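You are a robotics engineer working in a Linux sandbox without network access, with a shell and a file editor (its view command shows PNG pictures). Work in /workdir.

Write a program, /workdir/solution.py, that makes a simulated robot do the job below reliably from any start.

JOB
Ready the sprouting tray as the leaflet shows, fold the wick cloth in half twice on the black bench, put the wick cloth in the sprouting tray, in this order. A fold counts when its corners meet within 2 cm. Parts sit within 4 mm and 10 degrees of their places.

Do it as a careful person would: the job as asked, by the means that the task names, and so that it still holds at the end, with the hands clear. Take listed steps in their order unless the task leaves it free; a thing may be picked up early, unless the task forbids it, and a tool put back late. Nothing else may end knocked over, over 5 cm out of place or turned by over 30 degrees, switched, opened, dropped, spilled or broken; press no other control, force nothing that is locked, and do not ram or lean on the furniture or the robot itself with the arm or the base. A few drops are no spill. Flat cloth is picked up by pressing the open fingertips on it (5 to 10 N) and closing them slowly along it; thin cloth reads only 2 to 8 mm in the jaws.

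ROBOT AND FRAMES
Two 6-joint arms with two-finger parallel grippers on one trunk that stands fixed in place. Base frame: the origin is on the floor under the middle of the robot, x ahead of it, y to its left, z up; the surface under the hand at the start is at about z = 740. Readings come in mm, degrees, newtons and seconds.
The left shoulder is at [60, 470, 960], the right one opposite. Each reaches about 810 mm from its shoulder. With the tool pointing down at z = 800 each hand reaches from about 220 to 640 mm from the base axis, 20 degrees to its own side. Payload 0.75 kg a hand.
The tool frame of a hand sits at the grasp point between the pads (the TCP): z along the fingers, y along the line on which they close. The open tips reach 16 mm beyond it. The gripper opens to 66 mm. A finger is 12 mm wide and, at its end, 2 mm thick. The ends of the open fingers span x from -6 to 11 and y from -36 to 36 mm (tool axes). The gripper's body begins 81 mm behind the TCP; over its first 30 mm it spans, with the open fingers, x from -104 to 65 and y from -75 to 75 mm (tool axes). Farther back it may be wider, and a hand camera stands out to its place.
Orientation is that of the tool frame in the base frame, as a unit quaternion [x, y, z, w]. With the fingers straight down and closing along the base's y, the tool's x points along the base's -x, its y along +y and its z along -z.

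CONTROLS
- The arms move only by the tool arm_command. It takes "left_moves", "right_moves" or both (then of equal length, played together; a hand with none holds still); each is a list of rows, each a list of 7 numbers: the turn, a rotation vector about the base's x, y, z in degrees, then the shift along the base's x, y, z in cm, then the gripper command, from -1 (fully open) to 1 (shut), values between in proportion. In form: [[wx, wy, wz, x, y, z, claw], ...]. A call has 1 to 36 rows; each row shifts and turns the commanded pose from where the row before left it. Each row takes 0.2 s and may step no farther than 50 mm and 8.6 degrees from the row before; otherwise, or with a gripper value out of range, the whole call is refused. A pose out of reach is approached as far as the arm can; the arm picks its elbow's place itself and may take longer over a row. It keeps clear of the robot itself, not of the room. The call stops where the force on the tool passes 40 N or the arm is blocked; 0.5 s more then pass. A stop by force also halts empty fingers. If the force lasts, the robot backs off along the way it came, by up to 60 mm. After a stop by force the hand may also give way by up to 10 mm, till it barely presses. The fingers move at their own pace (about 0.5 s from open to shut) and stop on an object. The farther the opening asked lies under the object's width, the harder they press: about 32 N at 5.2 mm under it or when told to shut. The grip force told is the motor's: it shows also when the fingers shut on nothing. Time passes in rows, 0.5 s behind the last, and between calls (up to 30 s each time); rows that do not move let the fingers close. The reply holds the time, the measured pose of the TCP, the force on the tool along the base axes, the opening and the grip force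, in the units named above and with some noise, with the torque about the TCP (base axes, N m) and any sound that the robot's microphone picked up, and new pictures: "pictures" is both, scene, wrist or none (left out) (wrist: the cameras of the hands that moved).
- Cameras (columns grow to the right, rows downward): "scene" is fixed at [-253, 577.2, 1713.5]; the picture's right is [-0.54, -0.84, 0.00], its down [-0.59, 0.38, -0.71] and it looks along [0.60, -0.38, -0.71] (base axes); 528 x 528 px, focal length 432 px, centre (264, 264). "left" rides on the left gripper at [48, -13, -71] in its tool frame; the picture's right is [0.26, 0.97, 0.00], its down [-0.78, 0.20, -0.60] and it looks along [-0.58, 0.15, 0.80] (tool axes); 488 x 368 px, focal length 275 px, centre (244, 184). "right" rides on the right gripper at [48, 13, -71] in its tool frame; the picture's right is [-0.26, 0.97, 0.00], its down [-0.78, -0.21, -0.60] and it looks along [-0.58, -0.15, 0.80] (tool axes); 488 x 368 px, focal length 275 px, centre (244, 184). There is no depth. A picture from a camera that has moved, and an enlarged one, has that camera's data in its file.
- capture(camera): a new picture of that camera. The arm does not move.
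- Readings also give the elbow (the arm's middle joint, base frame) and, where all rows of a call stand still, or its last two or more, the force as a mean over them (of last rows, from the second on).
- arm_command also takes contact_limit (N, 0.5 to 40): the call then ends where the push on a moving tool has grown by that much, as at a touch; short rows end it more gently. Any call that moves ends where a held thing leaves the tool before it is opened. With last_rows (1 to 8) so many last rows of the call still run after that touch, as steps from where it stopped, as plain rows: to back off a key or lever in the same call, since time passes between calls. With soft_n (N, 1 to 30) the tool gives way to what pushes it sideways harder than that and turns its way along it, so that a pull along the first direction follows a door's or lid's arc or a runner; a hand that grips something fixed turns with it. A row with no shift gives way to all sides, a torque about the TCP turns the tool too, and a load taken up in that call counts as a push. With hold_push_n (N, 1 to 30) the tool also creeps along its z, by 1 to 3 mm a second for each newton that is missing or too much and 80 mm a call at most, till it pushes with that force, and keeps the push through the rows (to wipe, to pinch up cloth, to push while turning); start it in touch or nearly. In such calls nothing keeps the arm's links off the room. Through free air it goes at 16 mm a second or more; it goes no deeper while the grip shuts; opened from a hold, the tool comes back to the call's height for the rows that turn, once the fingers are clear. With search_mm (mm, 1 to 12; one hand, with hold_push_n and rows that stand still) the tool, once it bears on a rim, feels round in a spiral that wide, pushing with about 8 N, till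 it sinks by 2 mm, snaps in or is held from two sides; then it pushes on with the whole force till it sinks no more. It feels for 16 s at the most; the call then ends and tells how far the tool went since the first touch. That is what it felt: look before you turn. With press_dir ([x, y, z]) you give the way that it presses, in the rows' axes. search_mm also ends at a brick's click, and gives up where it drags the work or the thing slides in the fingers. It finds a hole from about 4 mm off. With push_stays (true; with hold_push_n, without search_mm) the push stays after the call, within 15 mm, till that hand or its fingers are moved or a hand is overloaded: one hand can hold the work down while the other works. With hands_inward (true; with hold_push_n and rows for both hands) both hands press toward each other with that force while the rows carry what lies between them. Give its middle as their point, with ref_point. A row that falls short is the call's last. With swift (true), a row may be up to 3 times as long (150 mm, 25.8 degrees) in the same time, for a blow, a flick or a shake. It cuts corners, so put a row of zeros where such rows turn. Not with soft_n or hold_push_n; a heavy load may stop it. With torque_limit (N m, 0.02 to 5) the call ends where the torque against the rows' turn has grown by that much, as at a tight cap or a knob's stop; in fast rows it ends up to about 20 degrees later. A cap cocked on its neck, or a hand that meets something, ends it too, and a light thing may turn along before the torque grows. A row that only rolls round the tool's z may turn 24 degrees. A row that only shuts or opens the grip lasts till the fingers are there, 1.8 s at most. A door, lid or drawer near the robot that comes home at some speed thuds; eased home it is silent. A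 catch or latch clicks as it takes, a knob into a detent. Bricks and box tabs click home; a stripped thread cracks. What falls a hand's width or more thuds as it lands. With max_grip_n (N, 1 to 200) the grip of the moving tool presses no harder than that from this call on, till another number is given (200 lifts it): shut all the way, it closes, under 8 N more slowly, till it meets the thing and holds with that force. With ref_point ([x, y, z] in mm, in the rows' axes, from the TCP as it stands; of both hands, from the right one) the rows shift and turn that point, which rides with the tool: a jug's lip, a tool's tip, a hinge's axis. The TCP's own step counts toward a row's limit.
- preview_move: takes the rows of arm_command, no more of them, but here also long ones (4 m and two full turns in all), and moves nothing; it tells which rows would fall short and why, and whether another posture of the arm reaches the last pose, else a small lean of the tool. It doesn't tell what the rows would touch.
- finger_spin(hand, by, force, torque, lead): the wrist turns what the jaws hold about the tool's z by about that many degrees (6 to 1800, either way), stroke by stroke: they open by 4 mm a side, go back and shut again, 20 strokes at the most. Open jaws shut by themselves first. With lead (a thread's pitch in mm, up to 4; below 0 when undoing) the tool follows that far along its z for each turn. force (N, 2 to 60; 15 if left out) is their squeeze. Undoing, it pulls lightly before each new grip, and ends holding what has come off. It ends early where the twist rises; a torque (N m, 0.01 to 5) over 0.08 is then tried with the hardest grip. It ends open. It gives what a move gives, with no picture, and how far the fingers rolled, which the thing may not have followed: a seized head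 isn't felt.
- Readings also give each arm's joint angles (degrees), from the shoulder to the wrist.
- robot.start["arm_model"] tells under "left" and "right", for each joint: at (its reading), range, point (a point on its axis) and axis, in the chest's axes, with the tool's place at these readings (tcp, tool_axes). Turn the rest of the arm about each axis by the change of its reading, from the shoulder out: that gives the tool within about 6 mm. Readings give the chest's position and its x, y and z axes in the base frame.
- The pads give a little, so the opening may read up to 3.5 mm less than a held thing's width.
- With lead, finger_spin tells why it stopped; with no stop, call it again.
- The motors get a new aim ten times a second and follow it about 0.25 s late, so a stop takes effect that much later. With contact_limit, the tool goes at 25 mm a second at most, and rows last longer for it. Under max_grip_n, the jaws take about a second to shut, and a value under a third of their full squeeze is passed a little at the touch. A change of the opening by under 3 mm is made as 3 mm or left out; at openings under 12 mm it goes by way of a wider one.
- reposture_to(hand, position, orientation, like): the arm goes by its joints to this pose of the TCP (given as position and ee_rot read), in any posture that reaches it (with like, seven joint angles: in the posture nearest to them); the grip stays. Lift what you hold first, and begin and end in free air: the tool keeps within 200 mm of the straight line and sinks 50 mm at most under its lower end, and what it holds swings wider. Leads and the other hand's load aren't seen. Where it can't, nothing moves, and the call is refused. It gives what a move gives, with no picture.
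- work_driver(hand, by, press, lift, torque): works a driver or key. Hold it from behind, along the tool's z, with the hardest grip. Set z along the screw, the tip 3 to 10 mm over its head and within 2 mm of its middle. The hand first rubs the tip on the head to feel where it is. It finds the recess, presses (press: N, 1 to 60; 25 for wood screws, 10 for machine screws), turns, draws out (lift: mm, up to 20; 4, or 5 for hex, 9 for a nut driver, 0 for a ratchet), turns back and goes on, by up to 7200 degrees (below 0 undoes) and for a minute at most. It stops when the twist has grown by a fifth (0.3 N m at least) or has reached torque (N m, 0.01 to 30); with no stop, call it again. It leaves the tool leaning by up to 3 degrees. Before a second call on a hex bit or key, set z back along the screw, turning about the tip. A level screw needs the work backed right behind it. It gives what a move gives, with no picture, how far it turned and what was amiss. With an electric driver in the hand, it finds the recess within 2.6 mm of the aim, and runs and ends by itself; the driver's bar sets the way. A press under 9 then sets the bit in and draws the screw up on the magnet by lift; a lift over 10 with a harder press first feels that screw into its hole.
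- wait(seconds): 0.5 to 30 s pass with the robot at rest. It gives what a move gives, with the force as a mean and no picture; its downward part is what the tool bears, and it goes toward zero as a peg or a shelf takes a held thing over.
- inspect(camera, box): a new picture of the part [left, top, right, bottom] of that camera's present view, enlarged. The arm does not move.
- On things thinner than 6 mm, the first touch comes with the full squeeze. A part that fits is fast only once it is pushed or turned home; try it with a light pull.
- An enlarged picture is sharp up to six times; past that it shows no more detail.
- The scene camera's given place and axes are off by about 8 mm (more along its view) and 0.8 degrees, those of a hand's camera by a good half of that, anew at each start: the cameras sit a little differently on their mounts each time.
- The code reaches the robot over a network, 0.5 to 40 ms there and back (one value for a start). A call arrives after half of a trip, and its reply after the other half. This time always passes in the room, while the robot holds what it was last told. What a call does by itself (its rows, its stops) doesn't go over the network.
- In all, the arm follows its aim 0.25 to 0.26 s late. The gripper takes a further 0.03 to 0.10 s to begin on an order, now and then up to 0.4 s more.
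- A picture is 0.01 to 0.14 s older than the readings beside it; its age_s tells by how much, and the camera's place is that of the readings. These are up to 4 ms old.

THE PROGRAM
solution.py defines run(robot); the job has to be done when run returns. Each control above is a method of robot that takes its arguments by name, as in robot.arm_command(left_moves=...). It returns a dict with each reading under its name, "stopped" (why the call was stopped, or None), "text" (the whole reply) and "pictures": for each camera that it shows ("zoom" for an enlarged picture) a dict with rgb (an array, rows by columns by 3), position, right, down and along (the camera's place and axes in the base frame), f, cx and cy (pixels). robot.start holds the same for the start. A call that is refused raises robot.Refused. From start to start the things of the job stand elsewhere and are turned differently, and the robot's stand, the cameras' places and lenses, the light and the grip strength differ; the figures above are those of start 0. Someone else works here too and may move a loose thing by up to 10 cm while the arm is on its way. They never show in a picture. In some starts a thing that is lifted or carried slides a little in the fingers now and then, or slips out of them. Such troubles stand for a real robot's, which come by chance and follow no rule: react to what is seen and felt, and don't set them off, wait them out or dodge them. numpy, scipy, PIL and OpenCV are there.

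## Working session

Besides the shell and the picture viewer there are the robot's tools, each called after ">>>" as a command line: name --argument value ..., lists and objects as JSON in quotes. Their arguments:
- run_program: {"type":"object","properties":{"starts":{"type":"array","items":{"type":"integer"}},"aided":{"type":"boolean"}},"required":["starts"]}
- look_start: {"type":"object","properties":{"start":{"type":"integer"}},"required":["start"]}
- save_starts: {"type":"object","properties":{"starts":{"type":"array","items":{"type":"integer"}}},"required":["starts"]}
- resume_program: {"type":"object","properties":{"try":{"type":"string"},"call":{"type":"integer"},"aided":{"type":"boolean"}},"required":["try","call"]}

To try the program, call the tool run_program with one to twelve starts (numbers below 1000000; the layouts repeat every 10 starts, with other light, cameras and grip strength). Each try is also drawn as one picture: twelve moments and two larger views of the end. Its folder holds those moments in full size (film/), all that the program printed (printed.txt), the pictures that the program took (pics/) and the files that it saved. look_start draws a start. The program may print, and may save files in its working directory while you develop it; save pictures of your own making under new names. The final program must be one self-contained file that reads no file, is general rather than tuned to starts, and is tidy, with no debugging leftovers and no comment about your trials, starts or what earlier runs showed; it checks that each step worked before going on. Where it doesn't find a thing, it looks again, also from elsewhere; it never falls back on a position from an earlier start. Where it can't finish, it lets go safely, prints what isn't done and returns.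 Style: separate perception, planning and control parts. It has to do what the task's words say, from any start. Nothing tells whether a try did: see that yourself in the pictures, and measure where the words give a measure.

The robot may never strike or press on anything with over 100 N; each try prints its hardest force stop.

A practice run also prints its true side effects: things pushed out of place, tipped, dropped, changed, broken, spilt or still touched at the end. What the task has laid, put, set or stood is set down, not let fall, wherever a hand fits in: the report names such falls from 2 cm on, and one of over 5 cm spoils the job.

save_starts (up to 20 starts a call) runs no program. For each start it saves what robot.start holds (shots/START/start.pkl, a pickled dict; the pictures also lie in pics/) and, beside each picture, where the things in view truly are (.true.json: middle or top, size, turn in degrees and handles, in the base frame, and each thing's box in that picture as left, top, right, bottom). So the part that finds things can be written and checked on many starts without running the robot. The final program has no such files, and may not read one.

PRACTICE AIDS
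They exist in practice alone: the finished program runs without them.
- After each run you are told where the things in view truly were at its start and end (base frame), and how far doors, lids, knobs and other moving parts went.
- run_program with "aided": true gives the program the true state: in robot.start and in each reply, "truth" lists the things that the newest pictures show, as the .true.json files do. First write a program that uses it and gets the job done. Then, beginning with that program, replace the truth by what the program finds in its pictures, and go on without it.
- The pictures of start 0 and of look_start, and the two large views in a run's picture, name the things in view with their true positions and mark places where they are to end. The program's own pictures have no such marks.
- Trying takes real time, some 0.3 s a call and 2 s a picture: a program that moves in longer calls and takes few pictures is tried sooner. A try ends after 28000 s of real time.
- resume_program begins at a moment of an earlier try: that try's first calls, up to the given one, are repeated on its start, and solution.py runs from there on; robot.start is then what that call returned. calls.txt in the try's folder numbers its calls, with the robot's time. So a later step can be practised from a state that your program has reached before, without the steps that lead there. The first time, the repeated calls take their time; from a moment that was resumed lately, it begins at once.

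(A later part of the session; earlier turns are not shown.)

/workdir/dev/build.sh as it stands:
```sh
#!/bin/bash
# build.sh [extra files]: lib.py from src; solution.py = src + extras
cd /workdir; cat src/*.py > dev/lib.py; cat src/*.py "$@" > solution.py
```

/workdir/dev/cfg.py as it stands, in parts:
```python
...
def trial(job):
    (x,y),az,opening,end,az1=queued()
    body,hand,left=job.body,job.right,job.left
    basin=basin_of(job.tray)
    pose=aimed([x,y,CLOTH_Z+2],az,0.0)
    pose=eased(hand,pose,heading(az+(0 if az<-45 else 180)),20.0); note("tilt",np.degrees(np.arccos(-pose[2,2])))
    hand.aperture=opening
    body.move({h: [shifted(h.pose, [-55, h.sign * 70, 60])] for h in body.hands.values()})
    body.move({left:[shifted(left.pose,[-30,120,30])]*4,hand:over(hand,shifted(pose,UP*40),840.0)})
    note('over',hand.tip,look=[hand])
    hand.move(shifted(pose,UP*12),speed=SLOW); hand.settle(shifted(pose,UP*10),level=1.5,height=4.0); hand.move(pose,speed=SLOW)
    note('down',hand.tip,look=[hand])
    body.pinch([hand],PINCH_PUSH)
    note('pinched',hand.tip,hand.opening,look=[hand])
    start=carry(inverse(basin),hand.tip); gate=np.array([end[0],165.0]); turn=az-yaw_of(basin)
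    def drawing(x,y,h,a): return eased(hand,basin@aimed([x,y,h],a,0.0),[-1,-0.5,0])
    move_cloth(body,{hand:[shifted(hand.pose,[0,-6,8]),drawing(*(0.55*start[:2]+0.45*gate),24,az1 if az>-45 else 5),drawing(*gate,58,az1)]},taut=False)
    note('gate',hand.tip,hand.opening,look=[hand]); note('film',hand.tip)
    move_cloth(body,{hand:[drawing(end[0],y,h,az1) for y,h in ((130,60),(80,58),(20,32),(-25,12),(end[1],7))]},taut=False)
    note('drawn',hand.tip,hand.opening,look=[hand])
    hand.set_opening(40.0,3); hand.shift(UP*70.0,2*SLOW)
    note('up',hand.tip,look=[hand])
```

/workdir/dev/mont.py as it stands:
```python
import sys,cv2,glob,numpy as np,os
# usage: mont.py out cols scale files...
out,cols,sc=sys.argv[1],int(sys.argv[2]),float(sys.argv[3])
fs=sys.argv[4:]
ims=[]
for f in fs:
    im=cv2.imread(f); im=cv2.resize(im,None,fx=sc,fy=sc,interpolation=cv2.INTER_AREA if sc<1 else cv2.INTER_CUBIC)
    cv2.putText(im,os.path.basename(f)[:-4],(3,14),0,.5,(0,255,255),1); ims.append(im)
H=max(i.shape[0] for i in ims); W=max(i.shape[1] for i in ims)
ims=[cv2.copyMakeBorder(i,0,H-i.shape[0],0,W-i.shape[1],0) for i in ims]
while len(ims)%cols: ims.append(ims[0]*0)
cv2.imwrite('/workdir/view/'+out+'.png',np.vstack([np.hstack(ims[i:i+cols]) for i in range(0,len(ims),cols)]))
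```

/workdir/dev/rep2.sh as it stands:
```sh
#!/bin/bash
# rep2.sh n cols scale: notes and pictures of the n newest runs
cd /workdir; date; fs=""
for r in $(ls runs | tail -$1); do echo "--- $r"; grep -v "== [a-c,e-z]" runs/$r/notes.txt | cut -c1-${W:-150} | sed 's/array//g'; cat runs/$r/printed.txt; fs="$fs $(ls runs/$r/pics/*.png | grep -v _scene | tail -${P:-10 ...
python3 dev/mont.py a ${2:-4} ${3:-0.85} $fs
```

```bash
cd /workdir && dev/rep2.sh 2 4 0.85
```

```text
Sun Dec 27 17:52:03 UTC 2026
--- 086_start17
[50 0s]    TRUE [[549,-19,741],[534,-19,747],[541,-21,742],[545,-16,742]] top 768 open 0.27 spread 15
[50 0s] new green 59936.00
[50 0s] tilt 12.00
[53 139s] over [379.7  48.5 780.4]
[57 143s]    TRUE [[546,-20,741],[528,-20,747],[537,-22,743],[542,-16,742]] top 769 open 0.26 spread 18
[57 143s] down [383.8  50.9 743.8]
[60 146s]    TRUE [[540,-18,741],[516,-16,747],[529,-16,743],[536,-14,742]] top 770 open 0.26 spread 24
[60 146s] pinched [387.   51.7 743.3] 0.00
[62 156s] moved [-4.4  4.3 -2.4 -0.6  3.4  0. ]
Traceback (most recent call last):
  File "solution.py", line 2124, in run
    steps[name]() if name in steps else globals()[name](job)
                                        ~~~~~~~~~~~~~~~^^^^^
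  File "solution.py", line 2154, in trial
    move_cloth(body,{hand:[shifted(hand.pose,[0,-6,8]),drawing(*(0.55*start[:2]+0.45*gate),24,az1 if az>-45 else 5),drawing(*gate,58,az1)]},taut=False)
    ~~~~~~~~~~^^^^^^^^^^^^^^^^^^^^^^^^^^^^^^^^^^^^^^^^^^^^^^^^^^^^^^^^^^^^^^^^^^^^^^^^^^^^^^^^^^^^^^^^^^^^^^^^^^^^^^^^^^^^^^^^^^^^^^^^^^^^^^^^^^^^^^^^^
  File "solution.py", line 1549, in move_cloth
    check_cloth_held(routes)
    ~~~~~~~~~~~~~~~~^^^^^^^^
  File "solution.py", line 1542, in check_cloth_held
    raise Dropped("the wick cloth slipped out of the fingers")
<run_path>.Dropped: the wick cloth slipped out of the fingers

--- 087_start17
[50 0s]    TRUE [[549,-19,741],[534,-19,747],[541,-21,742],[545,-16,742]] top 768 open 0.27 spread 15
[50 0s] new green 59936.00
[50 0s] tilt 14.00
[53 139s] over [374.   58.7 781.1]
[57 143s]    TRUE [[543,-20,741],[527,-19,747],[535,-22,742],[539,-16,742]] top 767 open 0.26 spread 16
[57 143s] down [378.7  63.5 743.5]
[60 146s]    TRUE [[534,-15,741],[518,-16,746],[526,-17,742],[530,-12,742]] top 767 open 0.27 spread 16
[60 146s] pinched [381.9  61.2 743.5] 0.00
[62 156s] moved [-2.7  2.   0.5 -0.2  3.   0.3]
Traceback (most recent call last):
  File "solution.py", line 2124, in run
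    steps[name]() if name in steps else globals()[name](job)
                                        ~~~~~~~~~~~~~~~^^^^^
  File "solution.py", line 2154, in trial
    move_cloth(body,{hand:[shifted(hand.pose,[0,-6,8]),drawing(*(0.55*start[:2]+0.45*gate),24,az1 if az>-45 else 5),drawing(*gate,58,az1)]},taut=False)
    ~~~~~~~~~~^^^^^^^^^^^^^^^^^^^^^^^^^^^^^^^^^^^^^^^^^^^^^^^^^^^^^^^^^^^^^^^^^^^^^^^^^^^^^^^^^^^^^^^^^^^^^^^^^^^^^^^^^^^^^^^^^^^^^^^^^^^^^^^^^^^^^^^^^
  File "solution.py", line 1549, in move_cloth
    check_cloth_held(routes)
    ~~~~~~~~~~~~~~~~^^^^^^^^
  File "solution.py", line 1542, in check_cloth_held
    raise Dropped("the wick cloth slipped out of the fingers")
<run_path>.Dropped: the wick cloth slipped out of the fingers
```

View /workdir/view/a.png

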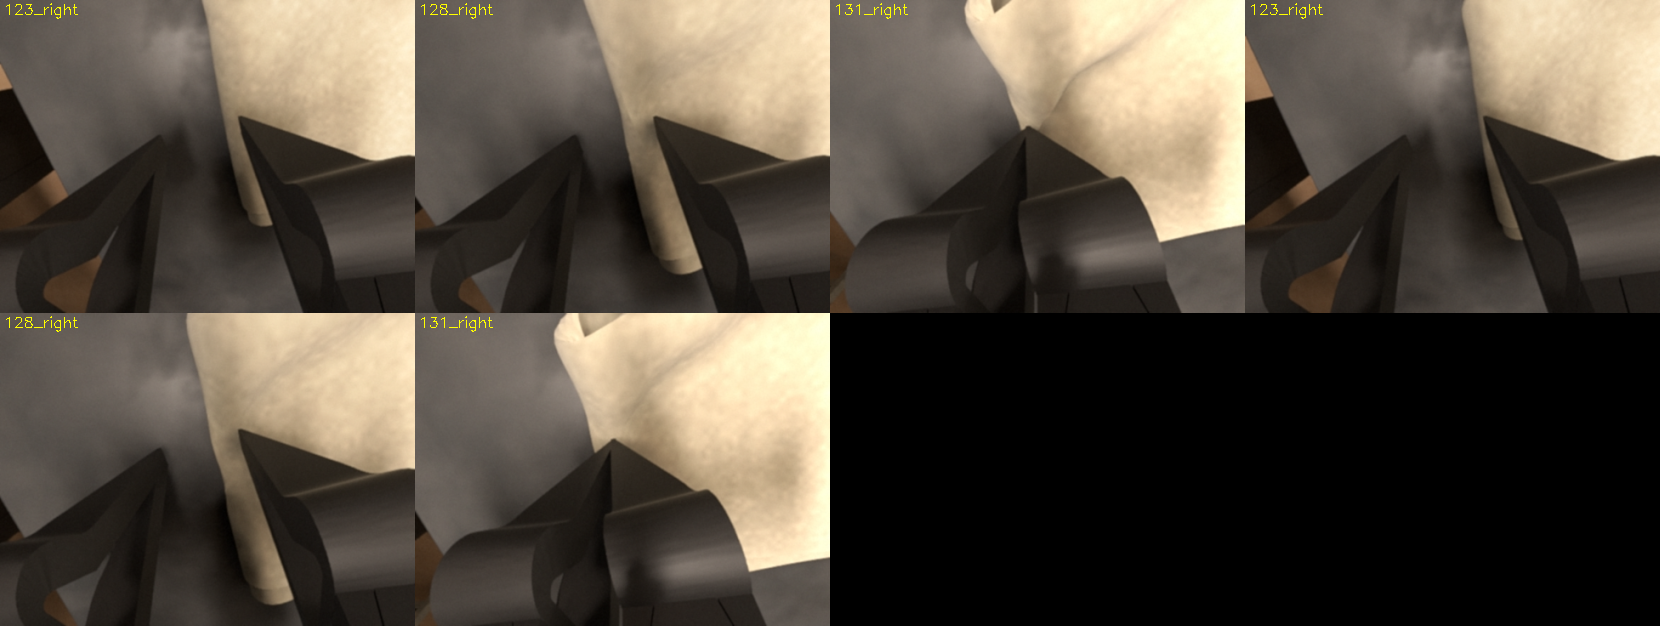

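```bash
cd /workdir && sed -i 's/Q0=86/Q0=88/; s/^QUEUE=.*/QUEUE=[((388,85),-87,46,(-30,-62),0,8),((389,55),-87,46,(-10,-62),0,16)]/; s/end,az1=queued/end,az1,push=queued/; s/pinch(\[hand\],PINCH_PUSH)/pinch([hand],push)/' dev/cfg.py && dev/build.sh dev/debug.py dev/cfg.py
```

```text
(no output)
```

>>> resume_program --try "073_start17" --call 95 --aided true

```text
start 17: the program ran to its end; ended at 166 s after 21 calls; force stops 0; side effects: none; picture: runs/088_start17/film.png
truly, at the start (base frame, mm): sprouting tray middle [566.0, -389.0, 753.0], turned -85.0 degrees; drip feeder middle [697.0, 267.0, 789.0], turned -87.0 degrees; dial thermometer middle [506.0, 256.0, 769.0], turned -87.0 degrees; name stake middle [602.0, 262.0, 774.0], turned -87.0 degrees; moisture meter middle [554.0, 259.0, 769.0], turned -87.0 degrees; drip feeder middle [650.0, 264.0, 789.0], turned -87.0 degrees; wick cloth middle [486.0, -56.0, 740.0], its own corners [[325.0, 97.0, 741.0], [333.0, -206.0, 741.0], [637.0, -203.0, 741.0], [629.0, 99.0, 741.0]], 100% lying open; black bench top [615.0, -95.0, 740.0], turned -90.0 degrees; sprouting tray top [544.0, -391.0, 744.0], turned -85.0 degrees
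truly, at the end (base frame, mm): sprouting tray middle [566.0, -389.0, 753.0], turned -85.0 degrees; dial thermometer middle [506.0, 256.0, 769.0], turned -87.0 degrees; name stake middle [602.0, 262.0, 774.0], turned -87.0 degrees; moisture meter middle [554.0, 259.0, 769.0], turned -87.0 degrees; wick cloth middle [541.0, -384.0, 747.0], its own corners [[594.0, -288.0, 745.0], [595.0, -310.0, 751.0], [592.0, -300.0, 747.0], [589.0, -293.0, 746.0]], 27% lying open; black bench top [615.0, -95.0, 740.0], turned -90.0 degrees; sprouting tray top [544.0, -391.0, 744.0], turned -85.0 degrees; socket block middle [602.0, 262.0, 753.0], turned -87.0 degrees; leaflet middle [829.0, -257.0, 873.0], turned -89.0 degrees
```

>>> resume_program --try "073_start17" --call 95 --aided true

```text
start 17: the program ran to its end; ended at 168 s after 20 calls; force stops 0; side effects: none; picture: runs/089_start17/film.png
truly, at the start (base frame, mm): sprouting tray middle [566.0, -389.0, 753.0], turned -85.0 degrees; drip feeder middle [697.0, 267.0, 789.0], turned -87.0 degrees; dial thermometer middle [506.0, 256.0, 769.0], turned -87.0 degrees; name stake middle [602.0, 262.0, 774.0], turned -87.0 degrees; moisture meter middle [554.0, 259.0, 769.0], turned -87.0 degrees; drip feeder middle [650.0, 264.0, 789.0], turned -87.0 degrees; wick cloth middle [486.0, -56.0, 740.0], its own corners [[325.0, 97.0, 741.0], [333.0, -206.0, 741.0], [637.0, -203.0, 741.0], [629.0, 99.0, 741.0]], 100% lying open; black bench top [615.0, -95.0, 740.0], turned -90.0 degrees; sprouting tray top [544.0, -391.0, 744.0], turned -85.0 degrees
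truly, at the end (base frame, mm): sprouting tray middle [566.0, -389.0, 753.0], turned -85.0 degrees; dial thermometer middle [506.0, 256.0, 769.0], turned -87.0 degrees; name stake middle [602.0, 262.0, 774.0], turned -87.0 degrees; moisture meter middle [554.0, 259.0, 769.0], turned -87.0 degrees; wick cloth middle [543.0, -391.0, 748.0], its own corners [[611.0, -310.0, 745.0], [613.0, -329.0, 751.0], [610.0, -314.0, 747.0], [606.0, -311.0, 746.0]], 27% lying open; black bench top [615.0, -95.0, 740.0], turned -90.0 degrees; sprouting tray top [544.0, -391.0, 744.0], turned -85.0 degrees; socket block middle [602.0, 262.0, 753.0], turned -87.0 degrees; leaflet middle [829.0, -257.0, 873.0], turned -89.0 degrees
```

```bash
cd /workdir && dev/rep2.sh 2 4 0.85
```

```text
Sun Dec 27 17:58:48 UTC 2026
--- 088_start17
[50 0s]    TRUE [[549,-19,741],[534,-19,747],[541,-21,742],[545,-16,742]] top 768 open 0.27 spread 15
[50 0s] new green 59936.00
[50 0s] tilt 24.00
[53 139s] over [382.9  82.  780.1]
[57 143s]    TRUE [[548,-20,741],[533,-19,746],[540,-22,742],[544,-16,742]] top 762 open 0.27 spread 15
[57 143s] down [387.1  86.3 744.7]
[60 147s]    TRUE [[536,-17,741],[519,-16,747],[528,-17,742],[532,-13,742]] top 761 open 0.26 spread 17
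[60 147s] pinched [391.6  85.4 744.2] 3.10
[62 157s] moved [-2.   1.5  0.7 -0.3  3.   0.4]
[63 157s]    TRUE [[590,-104,741],[588,-121,746],[588,-113,743],[586,-108,742]] top 821 open 0.22 spread 17
[63 157s] gate [ 496.  -222.8  802.9] 2.40
[65 161s] moved [ 0.   4.8  4.7  0.9 -0.4 -0.1]
[66 161s]    TRUE [[594,-289,745],[595,-311,751],[592,-301,747],[589,-294,746]] top 775 open 0.26 spread 22
[66 161s] drawn [ 521.5 -445.1  755.7] 2.40
[69 166s]    TRUE [[594,-288,745],[595,-310,751],[592,-300,747],[589,-293,746]] top 765 open 0.27 spread 22
[69 166s] up [ 522.2 -447.9  824.1]
[70 166s] == done trial 
--- 089_start17
[50 0s]    TRUE [[549,-19,741],[534,-19,747],[541,-21,742],[545,-16,742]] top 768 open 0.27 spread 15
[50 0s] new green 59936.00
[50 0s] tilt 14.00
[53 139s] over [385.7  52.  781.4]
[56 142s]    TRUE [[549,-19,741],[533,-19,747],[541,-21,742],[544,-16,742]] top 767 open 0.27 spread 16
[56 142s] down [388.9  54.3 743.8]
[59 150s]    TRUE [[525,-32,741],[510,-31,747],[519,-33,742],[523,-28,742]] top 765 open 0.25 spread 15
[59 150s] pinched [389.9  48.  743. ] 7.50
[61 160s] moved [-3.6  5.1 -0.5  0.1  3.2 -0.1]
[62 160s]    TRUE [[579,-107,741],[579,-121,747],[579,-111,742],[574,-108,742]] top 816 open 0.22 spread 14
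[62 160s] gate [ 514.3 -217.2  801.6] 2.20
[64 164s] moved [ 1.5  3.3  3.9  0.8 -0.1 -0. ]
[65 164s]    TRUE [[612,-311,745],[613,-330,751],[610,-315,747],[607,-312,746]] top 769 open 0.26 spread 19
[65 164s] drawn [ 542.8 -444.6  754.9] 2.20
[68 168s]    TRUE [[611,-310,745],[613,-329,751],[610,-314,747],[606,-311,746]] top 768 open 0.27 spread 19
[68 168s] up [ 540.7 -446.9  824.8]
[69 168s] == done trial 
```

View /workdir/view/a.png

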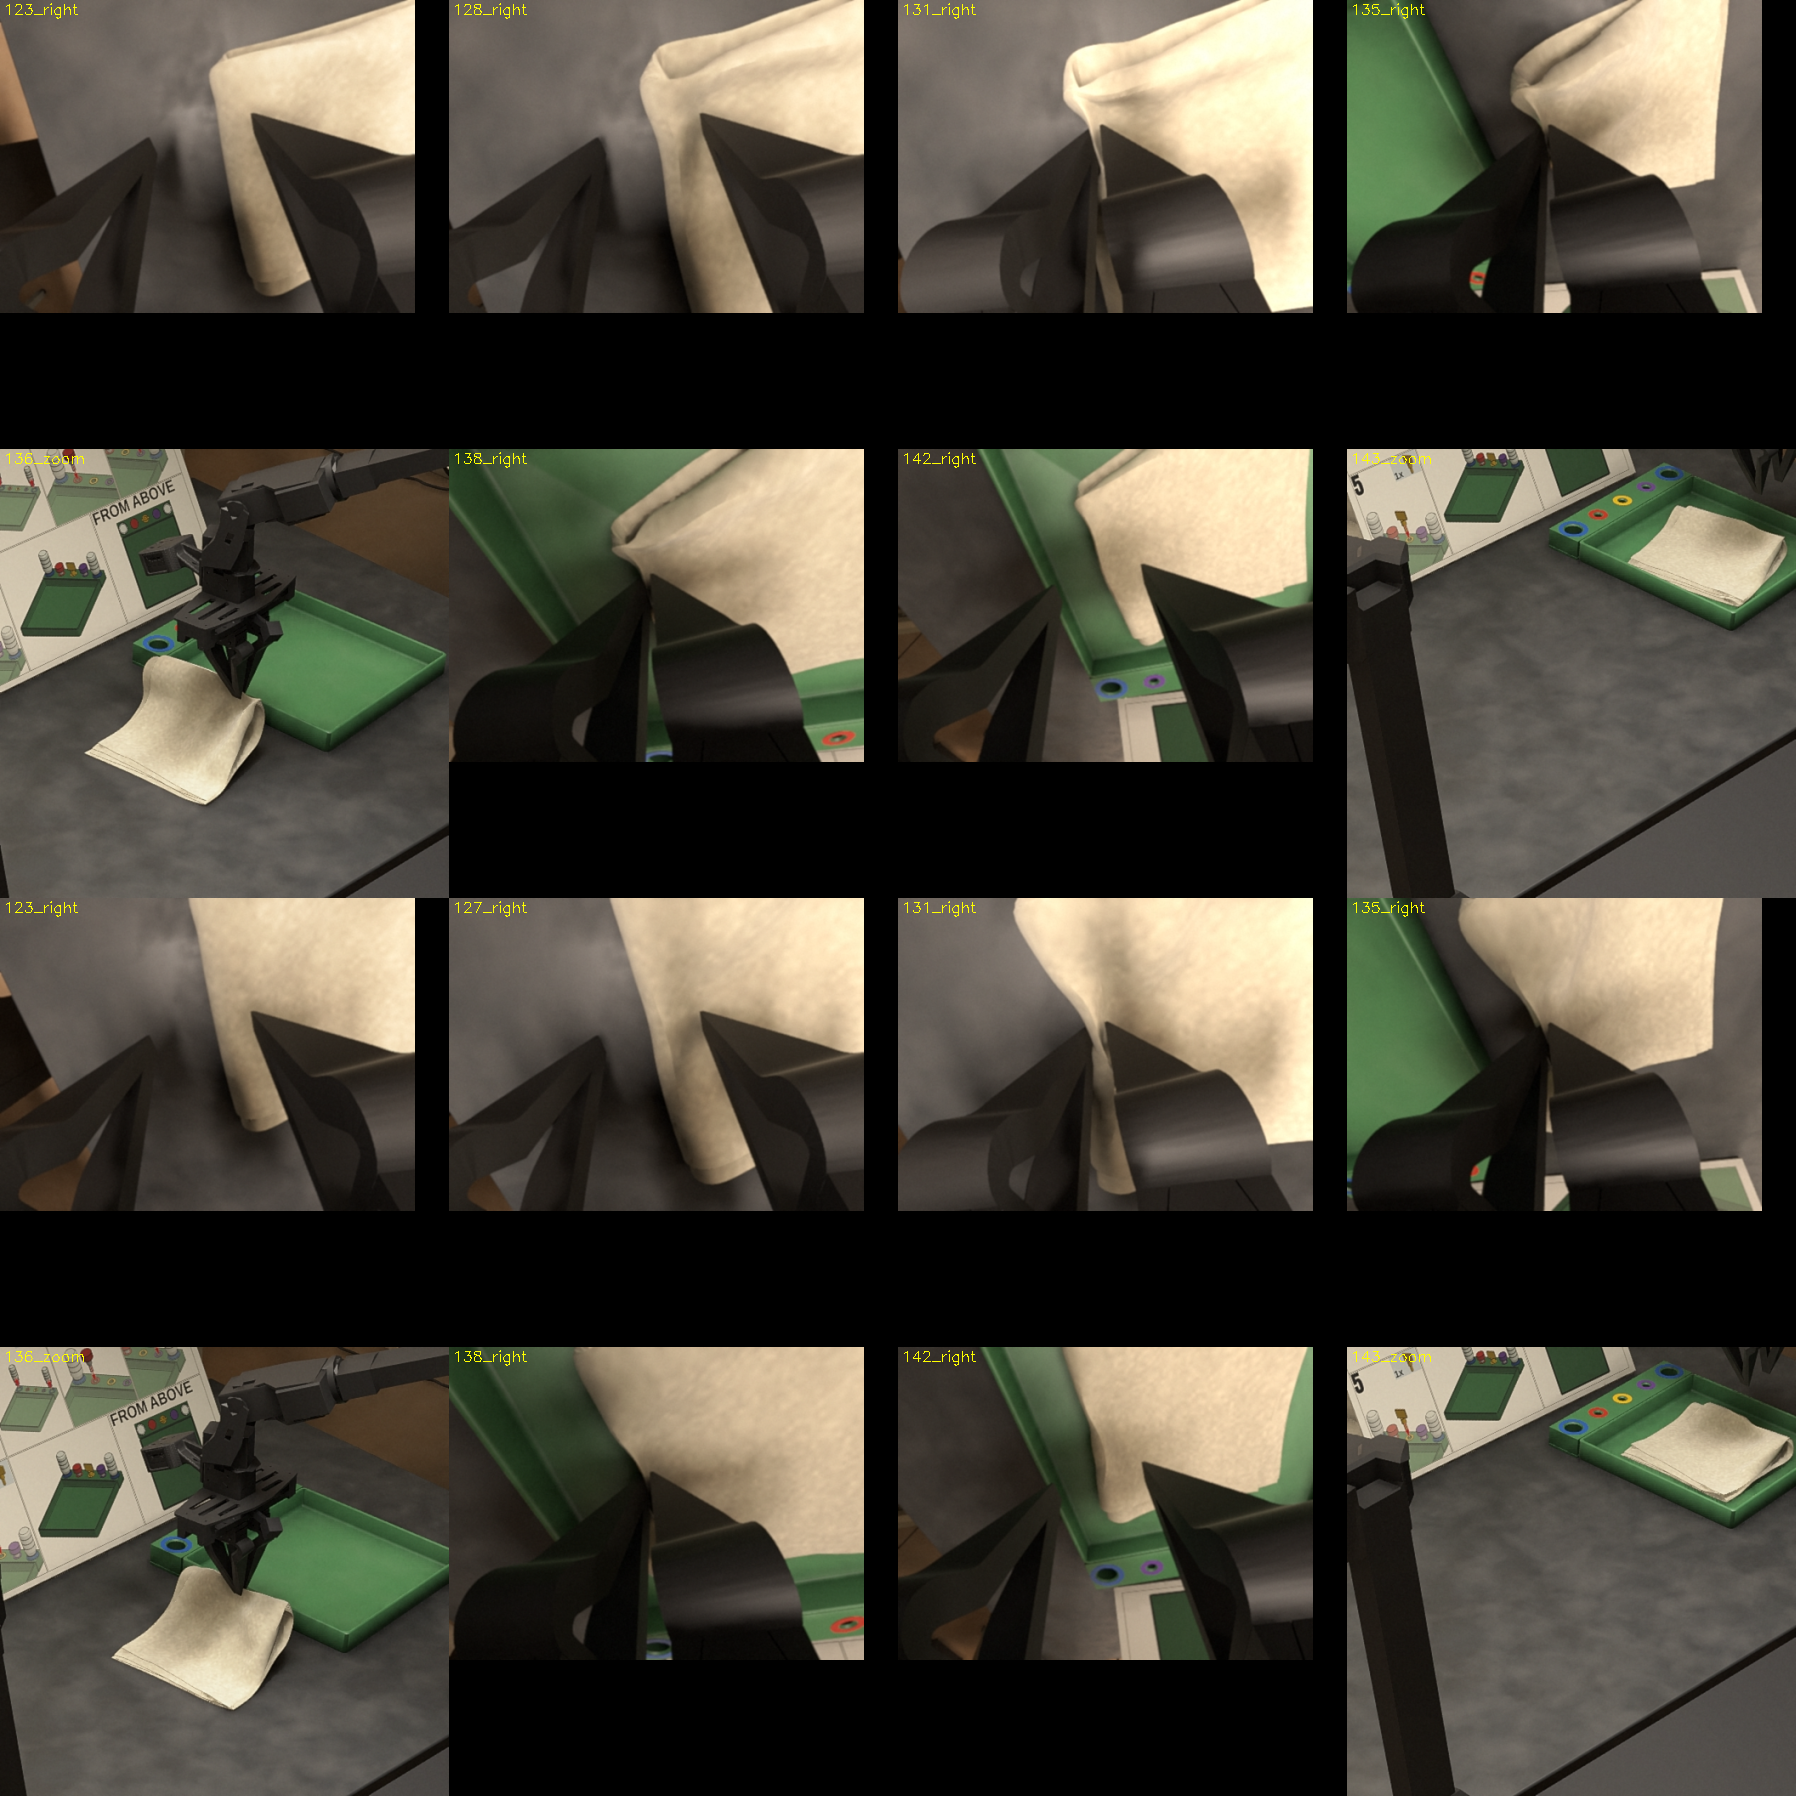

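```bash
cd /workdir && sed -i 's/Q0=88/Q0=90/; s/^QUEUE=.*/QUEUE=[((390,76),-87,46,(-22,-58),0,14)]/; s/((130,60),(80,58),(20,32),(-25,12),(end\[1\],7))/((130,85),(80,100),(50,90),(10,55),(-30,18),(end[1],7))/' dev/cfg.py && dev/build.sh dev/debug.py dev/cfg.py
```

```text
(no output)
```

>>> resume_program --try "073_start17" --call 95 --aided true

```text
start 17: the program ran to its end; ended at 169 s after 21 calls; force stops 0; side effects: none; picture: runs/090_start17/film.png
truly, at the start (base frame, mm): sprouting tray middle [566.0, -389.0, 753.0], turned -85.0 degrees; drip feeder middle [697.0, 267.0, 789.0], turned -87.0 degrees; dial thermometer middle [506.0, 256.0, 769.0], turned -87.0 degrees; name stake middle [602.0, 262.0, 774.0], turned -87.0 degrees; moisture meter middle [554.0, 259.0, 769.0], turned -87.0 degrees; drip feeder middle [650.0, 264.0, 789.0], turned -87.0 degrees; wick cloth middle [486.0, -56.0, 740.0], its own corners [[325.0, 97.0, 741.0], [333.0, -206.0, 741.0], [637.0, -203.0, 741.0], [629.0, 99.0, 741.0]], 100% lying open; black bench top [615.0, -95.0, 740.0], turned -90.0 degrees; sprouting tray top [544.0, -391.0, 744.0], turned -85.0 degrees
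truly, at the end (base frame, mm): sprouting tray middle [566.0, -389.0, 753.0], turned -85.0 degrees; dial thermometer middle [506.0, 256.0, 769.0], turned -87.0 degrees; name stake middle [602.0, 262.0, 774.0], turned -87.0 degrees; moisture meter middle [554.0, 259.0, 769.0], turned -87.0 degrees; wick cloth middle [545.0, -383.0, 747.0], its own corners [[605.0, -290.0, 745.0], [607.0, -317.0, 751.0], [604.0, -305.0, 747.0], [601.0, -295.0, 746.0]], 27% lying open; black bench top [615.0, -95.0, 740.0], turned -90.0 degrees; sprouting tray top [544.0, -391.0, 744.0], turned -85.0 degrees; socket block middle [602.0, 262.0, 753.0], turned -87.0 degrees; leaflet middle [829.0, -257.0, 873.0], turned -89.0 degrees
```

```bash
cd /workdir && dev/rep2.sh 1 4 0.7; grep -E "TRUE|far|landed|over|closed|corner|hem|pinched|halved|swung" runs/071_start17/notes.txt | cut -c1-170 | sed 's/array//g' | head -50
```

```text
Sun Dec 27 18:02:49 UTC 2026
--- 090_start17
[50 0s]    TRUE [[549,-19,741],[534,-19,747],[541,-21,742],[545,-16,742]] top 768 open 0.27 spread 15
[50 0s] new green 59936.00
[50 0s] tilt 21.00
[53 139s] over [385.8  72.  780.2]
[57 143s]    TRUE [[549,-19,741],[533,-19,746],[541,-21,742],[544,-16,742]] top 766 open 0.27 spread 16
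[57 143s] down [388.7  74.3 744.3]
[60 151s]    TRUE [[532,-26,741],[513,-27,747],[523,-28,742],[527,-23,742]] top 764 open 0.26 spread 19
[60 151s] pinched [393.3  71.8 743.4] 7.50
[62 161s] moved [-0.4  3.3  1.5 -0.1  3.   0.7]
[63 161s]    TRUE [[587,-101,741],[589,-123,746],[588,-112,743],[584,-106,742]] top 819 open 0.21 spread 22
[63 161s] gate [ 505.6 -220.2  803.7] 2.40
[64 161s]    TRUE [[587,-101,741],[589,-123,746],[588,-112,743],[584,-106,742]] top 818 open 0.21 spread 22
[65 165s] moved [-0.2  3.9  2.6  0.8 -0.1 -0. ]
[66 165s]    TRUE [[605,-290,745],[607,-318,751],[604,-305,747],[601,-296,746]] top 772 open 0.26 spread 28
[66 165s] drawn [ 528.7 -441.2  753.6] 2.40
[69 169s]    TRUE [[605,-290,745],[607,-317,751],[604,-305,747],[601,-295,746]] top 765 open 0.27 spread 27
[69 169s] up [ 529.8 -442.3  823.4]
[70 169s] == done trial 
[22 26s]    TRUE [[325,97,741],[333,-206,741],[637,-203,741],[629,99,741]] top 742 open 1.00 spread 433
[25 31s]   corner [329.1  95.6 741.5] [327.1  97.5 741.5]
[25 31s]   corner [633.  100.9 741.5] [633.7 101.9 741.5]
[25 31s]   hem [480.5  94.2 741.5]
[25 31s]   corner [ 334.4 -208.3  741.5] [ 331.7 -201.7  741.5]
[25 31s]   corner [ 638.3 -203.   741.5] [ 636.3 -198.5  741.5]
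[25 31s]   hem [ 484.  -205.9  741.5]
[33 47s] pinched (([-0.5, -0.7, -1.8]), 4.2) (([ 0.6,  3.4, -1. ]), 4.0)
[35 53s]    TRUE [[651,77,756],[565,-213,756],[566,-221,769],[673,61,768]] top 902 open 0.14 spread 310
[37 57s]    TRUE [[635,84,741],[542,-204,741],[541,-207,742],[631,81,742]] top 774 open 0.50 spread 306
[42 71s] swung [527.7 120.  752.9] [291.4  52.  742.4] [287.   56.  744.5] [ -3.5 -11.4  13.3]
[43 71s]    TRUE [[558,-9,741],[257,-16,740],[253,-16,741],[553,-4,742]] top 765 open 0.50 spread 305
[47 77s]    TRUE [[559,-13,741],[256,-17,740],[252,-17,741],[554,-9,742]] top 756 open 0.53 spread 307
[48 77s] halved [402.2  57.8 741.5] 2.00 0.98
[52 84s]   overhang left [254.9 135.  741.5] 270.00 [288.  132.9 741.5] 15.13
[53 84s]   overhang right [251.5 -14.  741.5] 264.50 [282.5 -13.5 741.5] 12.98
[63 103s]    TRUE [[546,-20,741],[245,-18,732],[242,-18,731],[541,-16,742]] top 756 open 0.52 spread 304
[63 103s]   overhang left [243.7 141.7 741.5] 270.00 [288.  129.  741.5] 26.26
[64 103s]   overhang right [238.3 -18.6 741.5] 265.00 [283.  -13.6 741.5] 26.71
[72 109s]    TRUE [[546,-20,741],[245,-18,732],[242,-18,732],[541,-16,742]] top 756 open 0.52 spread 304
[75 120s]    TRUE [[545,-20,741],[259,2,749],[259,2,749],[540,-16,742]] top 762 open 0.50 spread 287
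[76 120s] closed (([ 2.5, -0.1, -0.2]), 2.2) (([-1.5,  2. ,  0. ]), 2.2)
[79 131s]    TRUE [[545,-20,741],[467,6,845],[470,1,855],[540,-16,742]] top 855 open 0.27 spread 82
[80 131s]   far corner [537.7 129.  741.5] [540.3 131.5 741.5]
[80 131s]   far corner [532.3 -13.6 741.5] [542.  -14.2 741.5]
[83 135s]    TRUE [[547,-19,741],[519,-4,761],[523,-10,772],[542,-16,742]] top 780 open 0.27 spread 32
[84 135s] landed (([518.7,  98.1, 759. ]), ([520.4, 100.3, 765.8])) (([519.4,  10.6, 753. ]), ([525.9,   9.8, 763.1]))
[88 146s]    text: right hand out of reach, approached as far as the arm can: row 13 (row 13: joint 2 at its end (1 is at the shoulder); short by 2.0 mm and 3.0 degrees)
[90 153s]    TRUE [[550,-40,741],[523,-26,753],[534,-41,747],[545,-36,742]] top 779 open 0.27 spread 30
[90 153s]   corner [540.7 -37.1 741.5] [547.1 -33.1 741.5]
```

View /workdir/view/a.png

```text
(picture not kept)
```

```bash
cd /workdir; ls runs/079_start17/pics runs/080_start17/pics | grep png | tr '\n' ' '; python3 dev/mont.py a 6 0.66 $(ls runs/079_start17/pics/*.png | grep -v -E "scene|zoom" | sed -n '7,24p') $(ls runs/080_start17/pics/*.png | grep -v -E "scene|zoom" | sed -n '7,18p'); grep -E "far corner|landed|opened|backed|moved|closed| in | half| at " runs/079_start17/notes.txt runs/080_start17/notes.txt | cut -c1-190 | sed 's/array//g; s/runs.//; s/_start17.notes.txt//'
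```

```text
083_right.png 084_scene.png 091_left.png 092_right.png 095_left.png 096_right.png 098_left.png 099_right.png 102_left.png 103_right.png 107_left.png 108_right.png 110_left.png 111_right.png 114_left.png 115_right.png 117_left.png 118_right.png 120_left.png 121_right.png 126_right.png 127_scene.png 083_right.png 084_scene.png 091_left.png 092_right.png 095_left.png 096_right.png 098_left.png 099_right.png 102_left.png 103_right.png 107_left.png 108_right.png 110_left.png 111_right.png 114_left.png 115_right.png 117_left.png 118_right.png 121_left.png 122_right.png 127_right.png 128_scene.png 129_zoom.png 130_scene.png 141_right.png 150_right.png 156_right.png 158_right.png 161_right.png 163_right.png 165_scene.png 167_right.png 169_right.png 171_right.png 173_zoom.png 176_right.png 177_scene.png 178_zoom.png 079:[58 109s] at [-4.2  0.7 -1. ] [-11.7   0.8  -1.8]
079:[61 110s] half [-4.2  9.4 -0.2] [-13.2  -9.4  -3.4]
079:[64 112s] in [1.8 7.7 2.9] [-3.3 -2.7  0.7]
079:[67 118s] closed (([261.7, 112.5, 748.4]), 2.2) (([250.1,  12.2, 745.2]), 2.0)
079:[69 129s] moved [ -2.9  -0.4 -10.    1.4   1.5  -0.4] [-5.7  3.5 -6.9 -2.1  0.3  0.8]
079:[71 129s]   far corner [543.7 129.  741.5] [538.1 132.  741.5]
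079:[71 129s]   far corner [538.3 -13.6 741.5] [529.9 -13.6 741.5]
079:[72 132s] moved [-2.2 -1.1 -2.5  0.5 -0.1 -0. ] [-0.4 -0.4 -1.3 -0.1  0.  -0.4]
079:[74 132s]   far corner [538.1 132.  741.5] None
079:[74 132s]   far corner [529.9 -13.6 741.5] [531.  -15.1 741.5]
079:[75 133s] moved [ 1.1 -0.8  3.7  0.1 -0.4  0.6] [ 0.   0.4  0.7 -0.4  0.1 -0.3]
079:[77 133s] landed (([508.3, 105.2, 771.1]), ([507. , 106. , 767.4])) (([515.2,  13. , 764.9]), ([515.2,  12.7, 764.2]))
079:[80 135s] opened [507.8 105.2 771. ] [515.4  12.7 764.1]
079:[83 137s] backed [508.9 129.8 790.2] [515.9 -10.8 783.6]
080:[58 109s] at [-4.5  1.2 -1.6] [-11.7  -0.8  -2.1]
080:[61 110s] half [-4.2 10.  -0.3] [-12.3 -11.1  -3.7]
080:[64 112s] in [1.  8.3 1.5] [-6.5 -3.4  0.2]
080:[67 118s] closed (([261.6, 113.2, 747. ]), 2.2) (([245.6,  11.7, 744.3]), 1.8)
080:[69 129s] moved [-5.2 -0.1 -9.3  1.6  1.  -0.5] [-4.8  3.8 -5.1 -2.1  1.1  1.2]
080:[71 129s]   far corner [543.7 129.  741.5] [534.5 130.  741.5]
080:[71 129s]   far corner [538.3 -13.6 741.5] [532.1 -16.1 741.5]
080:[72 131s] moved [-2.1 -2.4 -2.4  0.   0.   0.1] [-1.5 -1.6 -2.1 -0.4 -0.2 -0.5]
080:[74 131s]   far corner [534.5 130.  741.5] None
080:[74 131s]   far corner [532.1 -16.1 741.5] [536.2 -16.2 741.5]
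080:[75 133s] moved [ 2.1 -0.2  3.6  0.1 -0.3  0.6] [ 1.2  1.6  1.8 -0.1  0.2 -0.6]
080:[77 133s] landed (([502. , 101.5, 759.6]), ([499.7, 101.7, 756. ])) (([522.1,   8.7, 757.8]), ([520.8,   7.1, 756. ]))
080:[80 139s] opened [501.6 101.7 758.9] [522.5   8.6 757.4]
080:[83 142s] backed [499.9 129.9 780.4] [525.4 -23.6 775.4]
080:[113 196s] at [-7.7 -3.9 -2. ]
080:[115 198s] half [ -7.6 -13.3  -0.2]
080:[117 199s] in [-1.9 -6.4  0.2]
080:[119 200s] closed (([ 244.8, -141.6,  738. ]), 2.2)
080:[120 206s] moved [ 1.5  1.  -1.9  0.4  2.3 -0.3]
080:[122 211s] moved [-1.   3.8 -0.1  1.1  0.4  0.6]
080:[125 213s] opened [ 582.1 -445.9  757. ]
```

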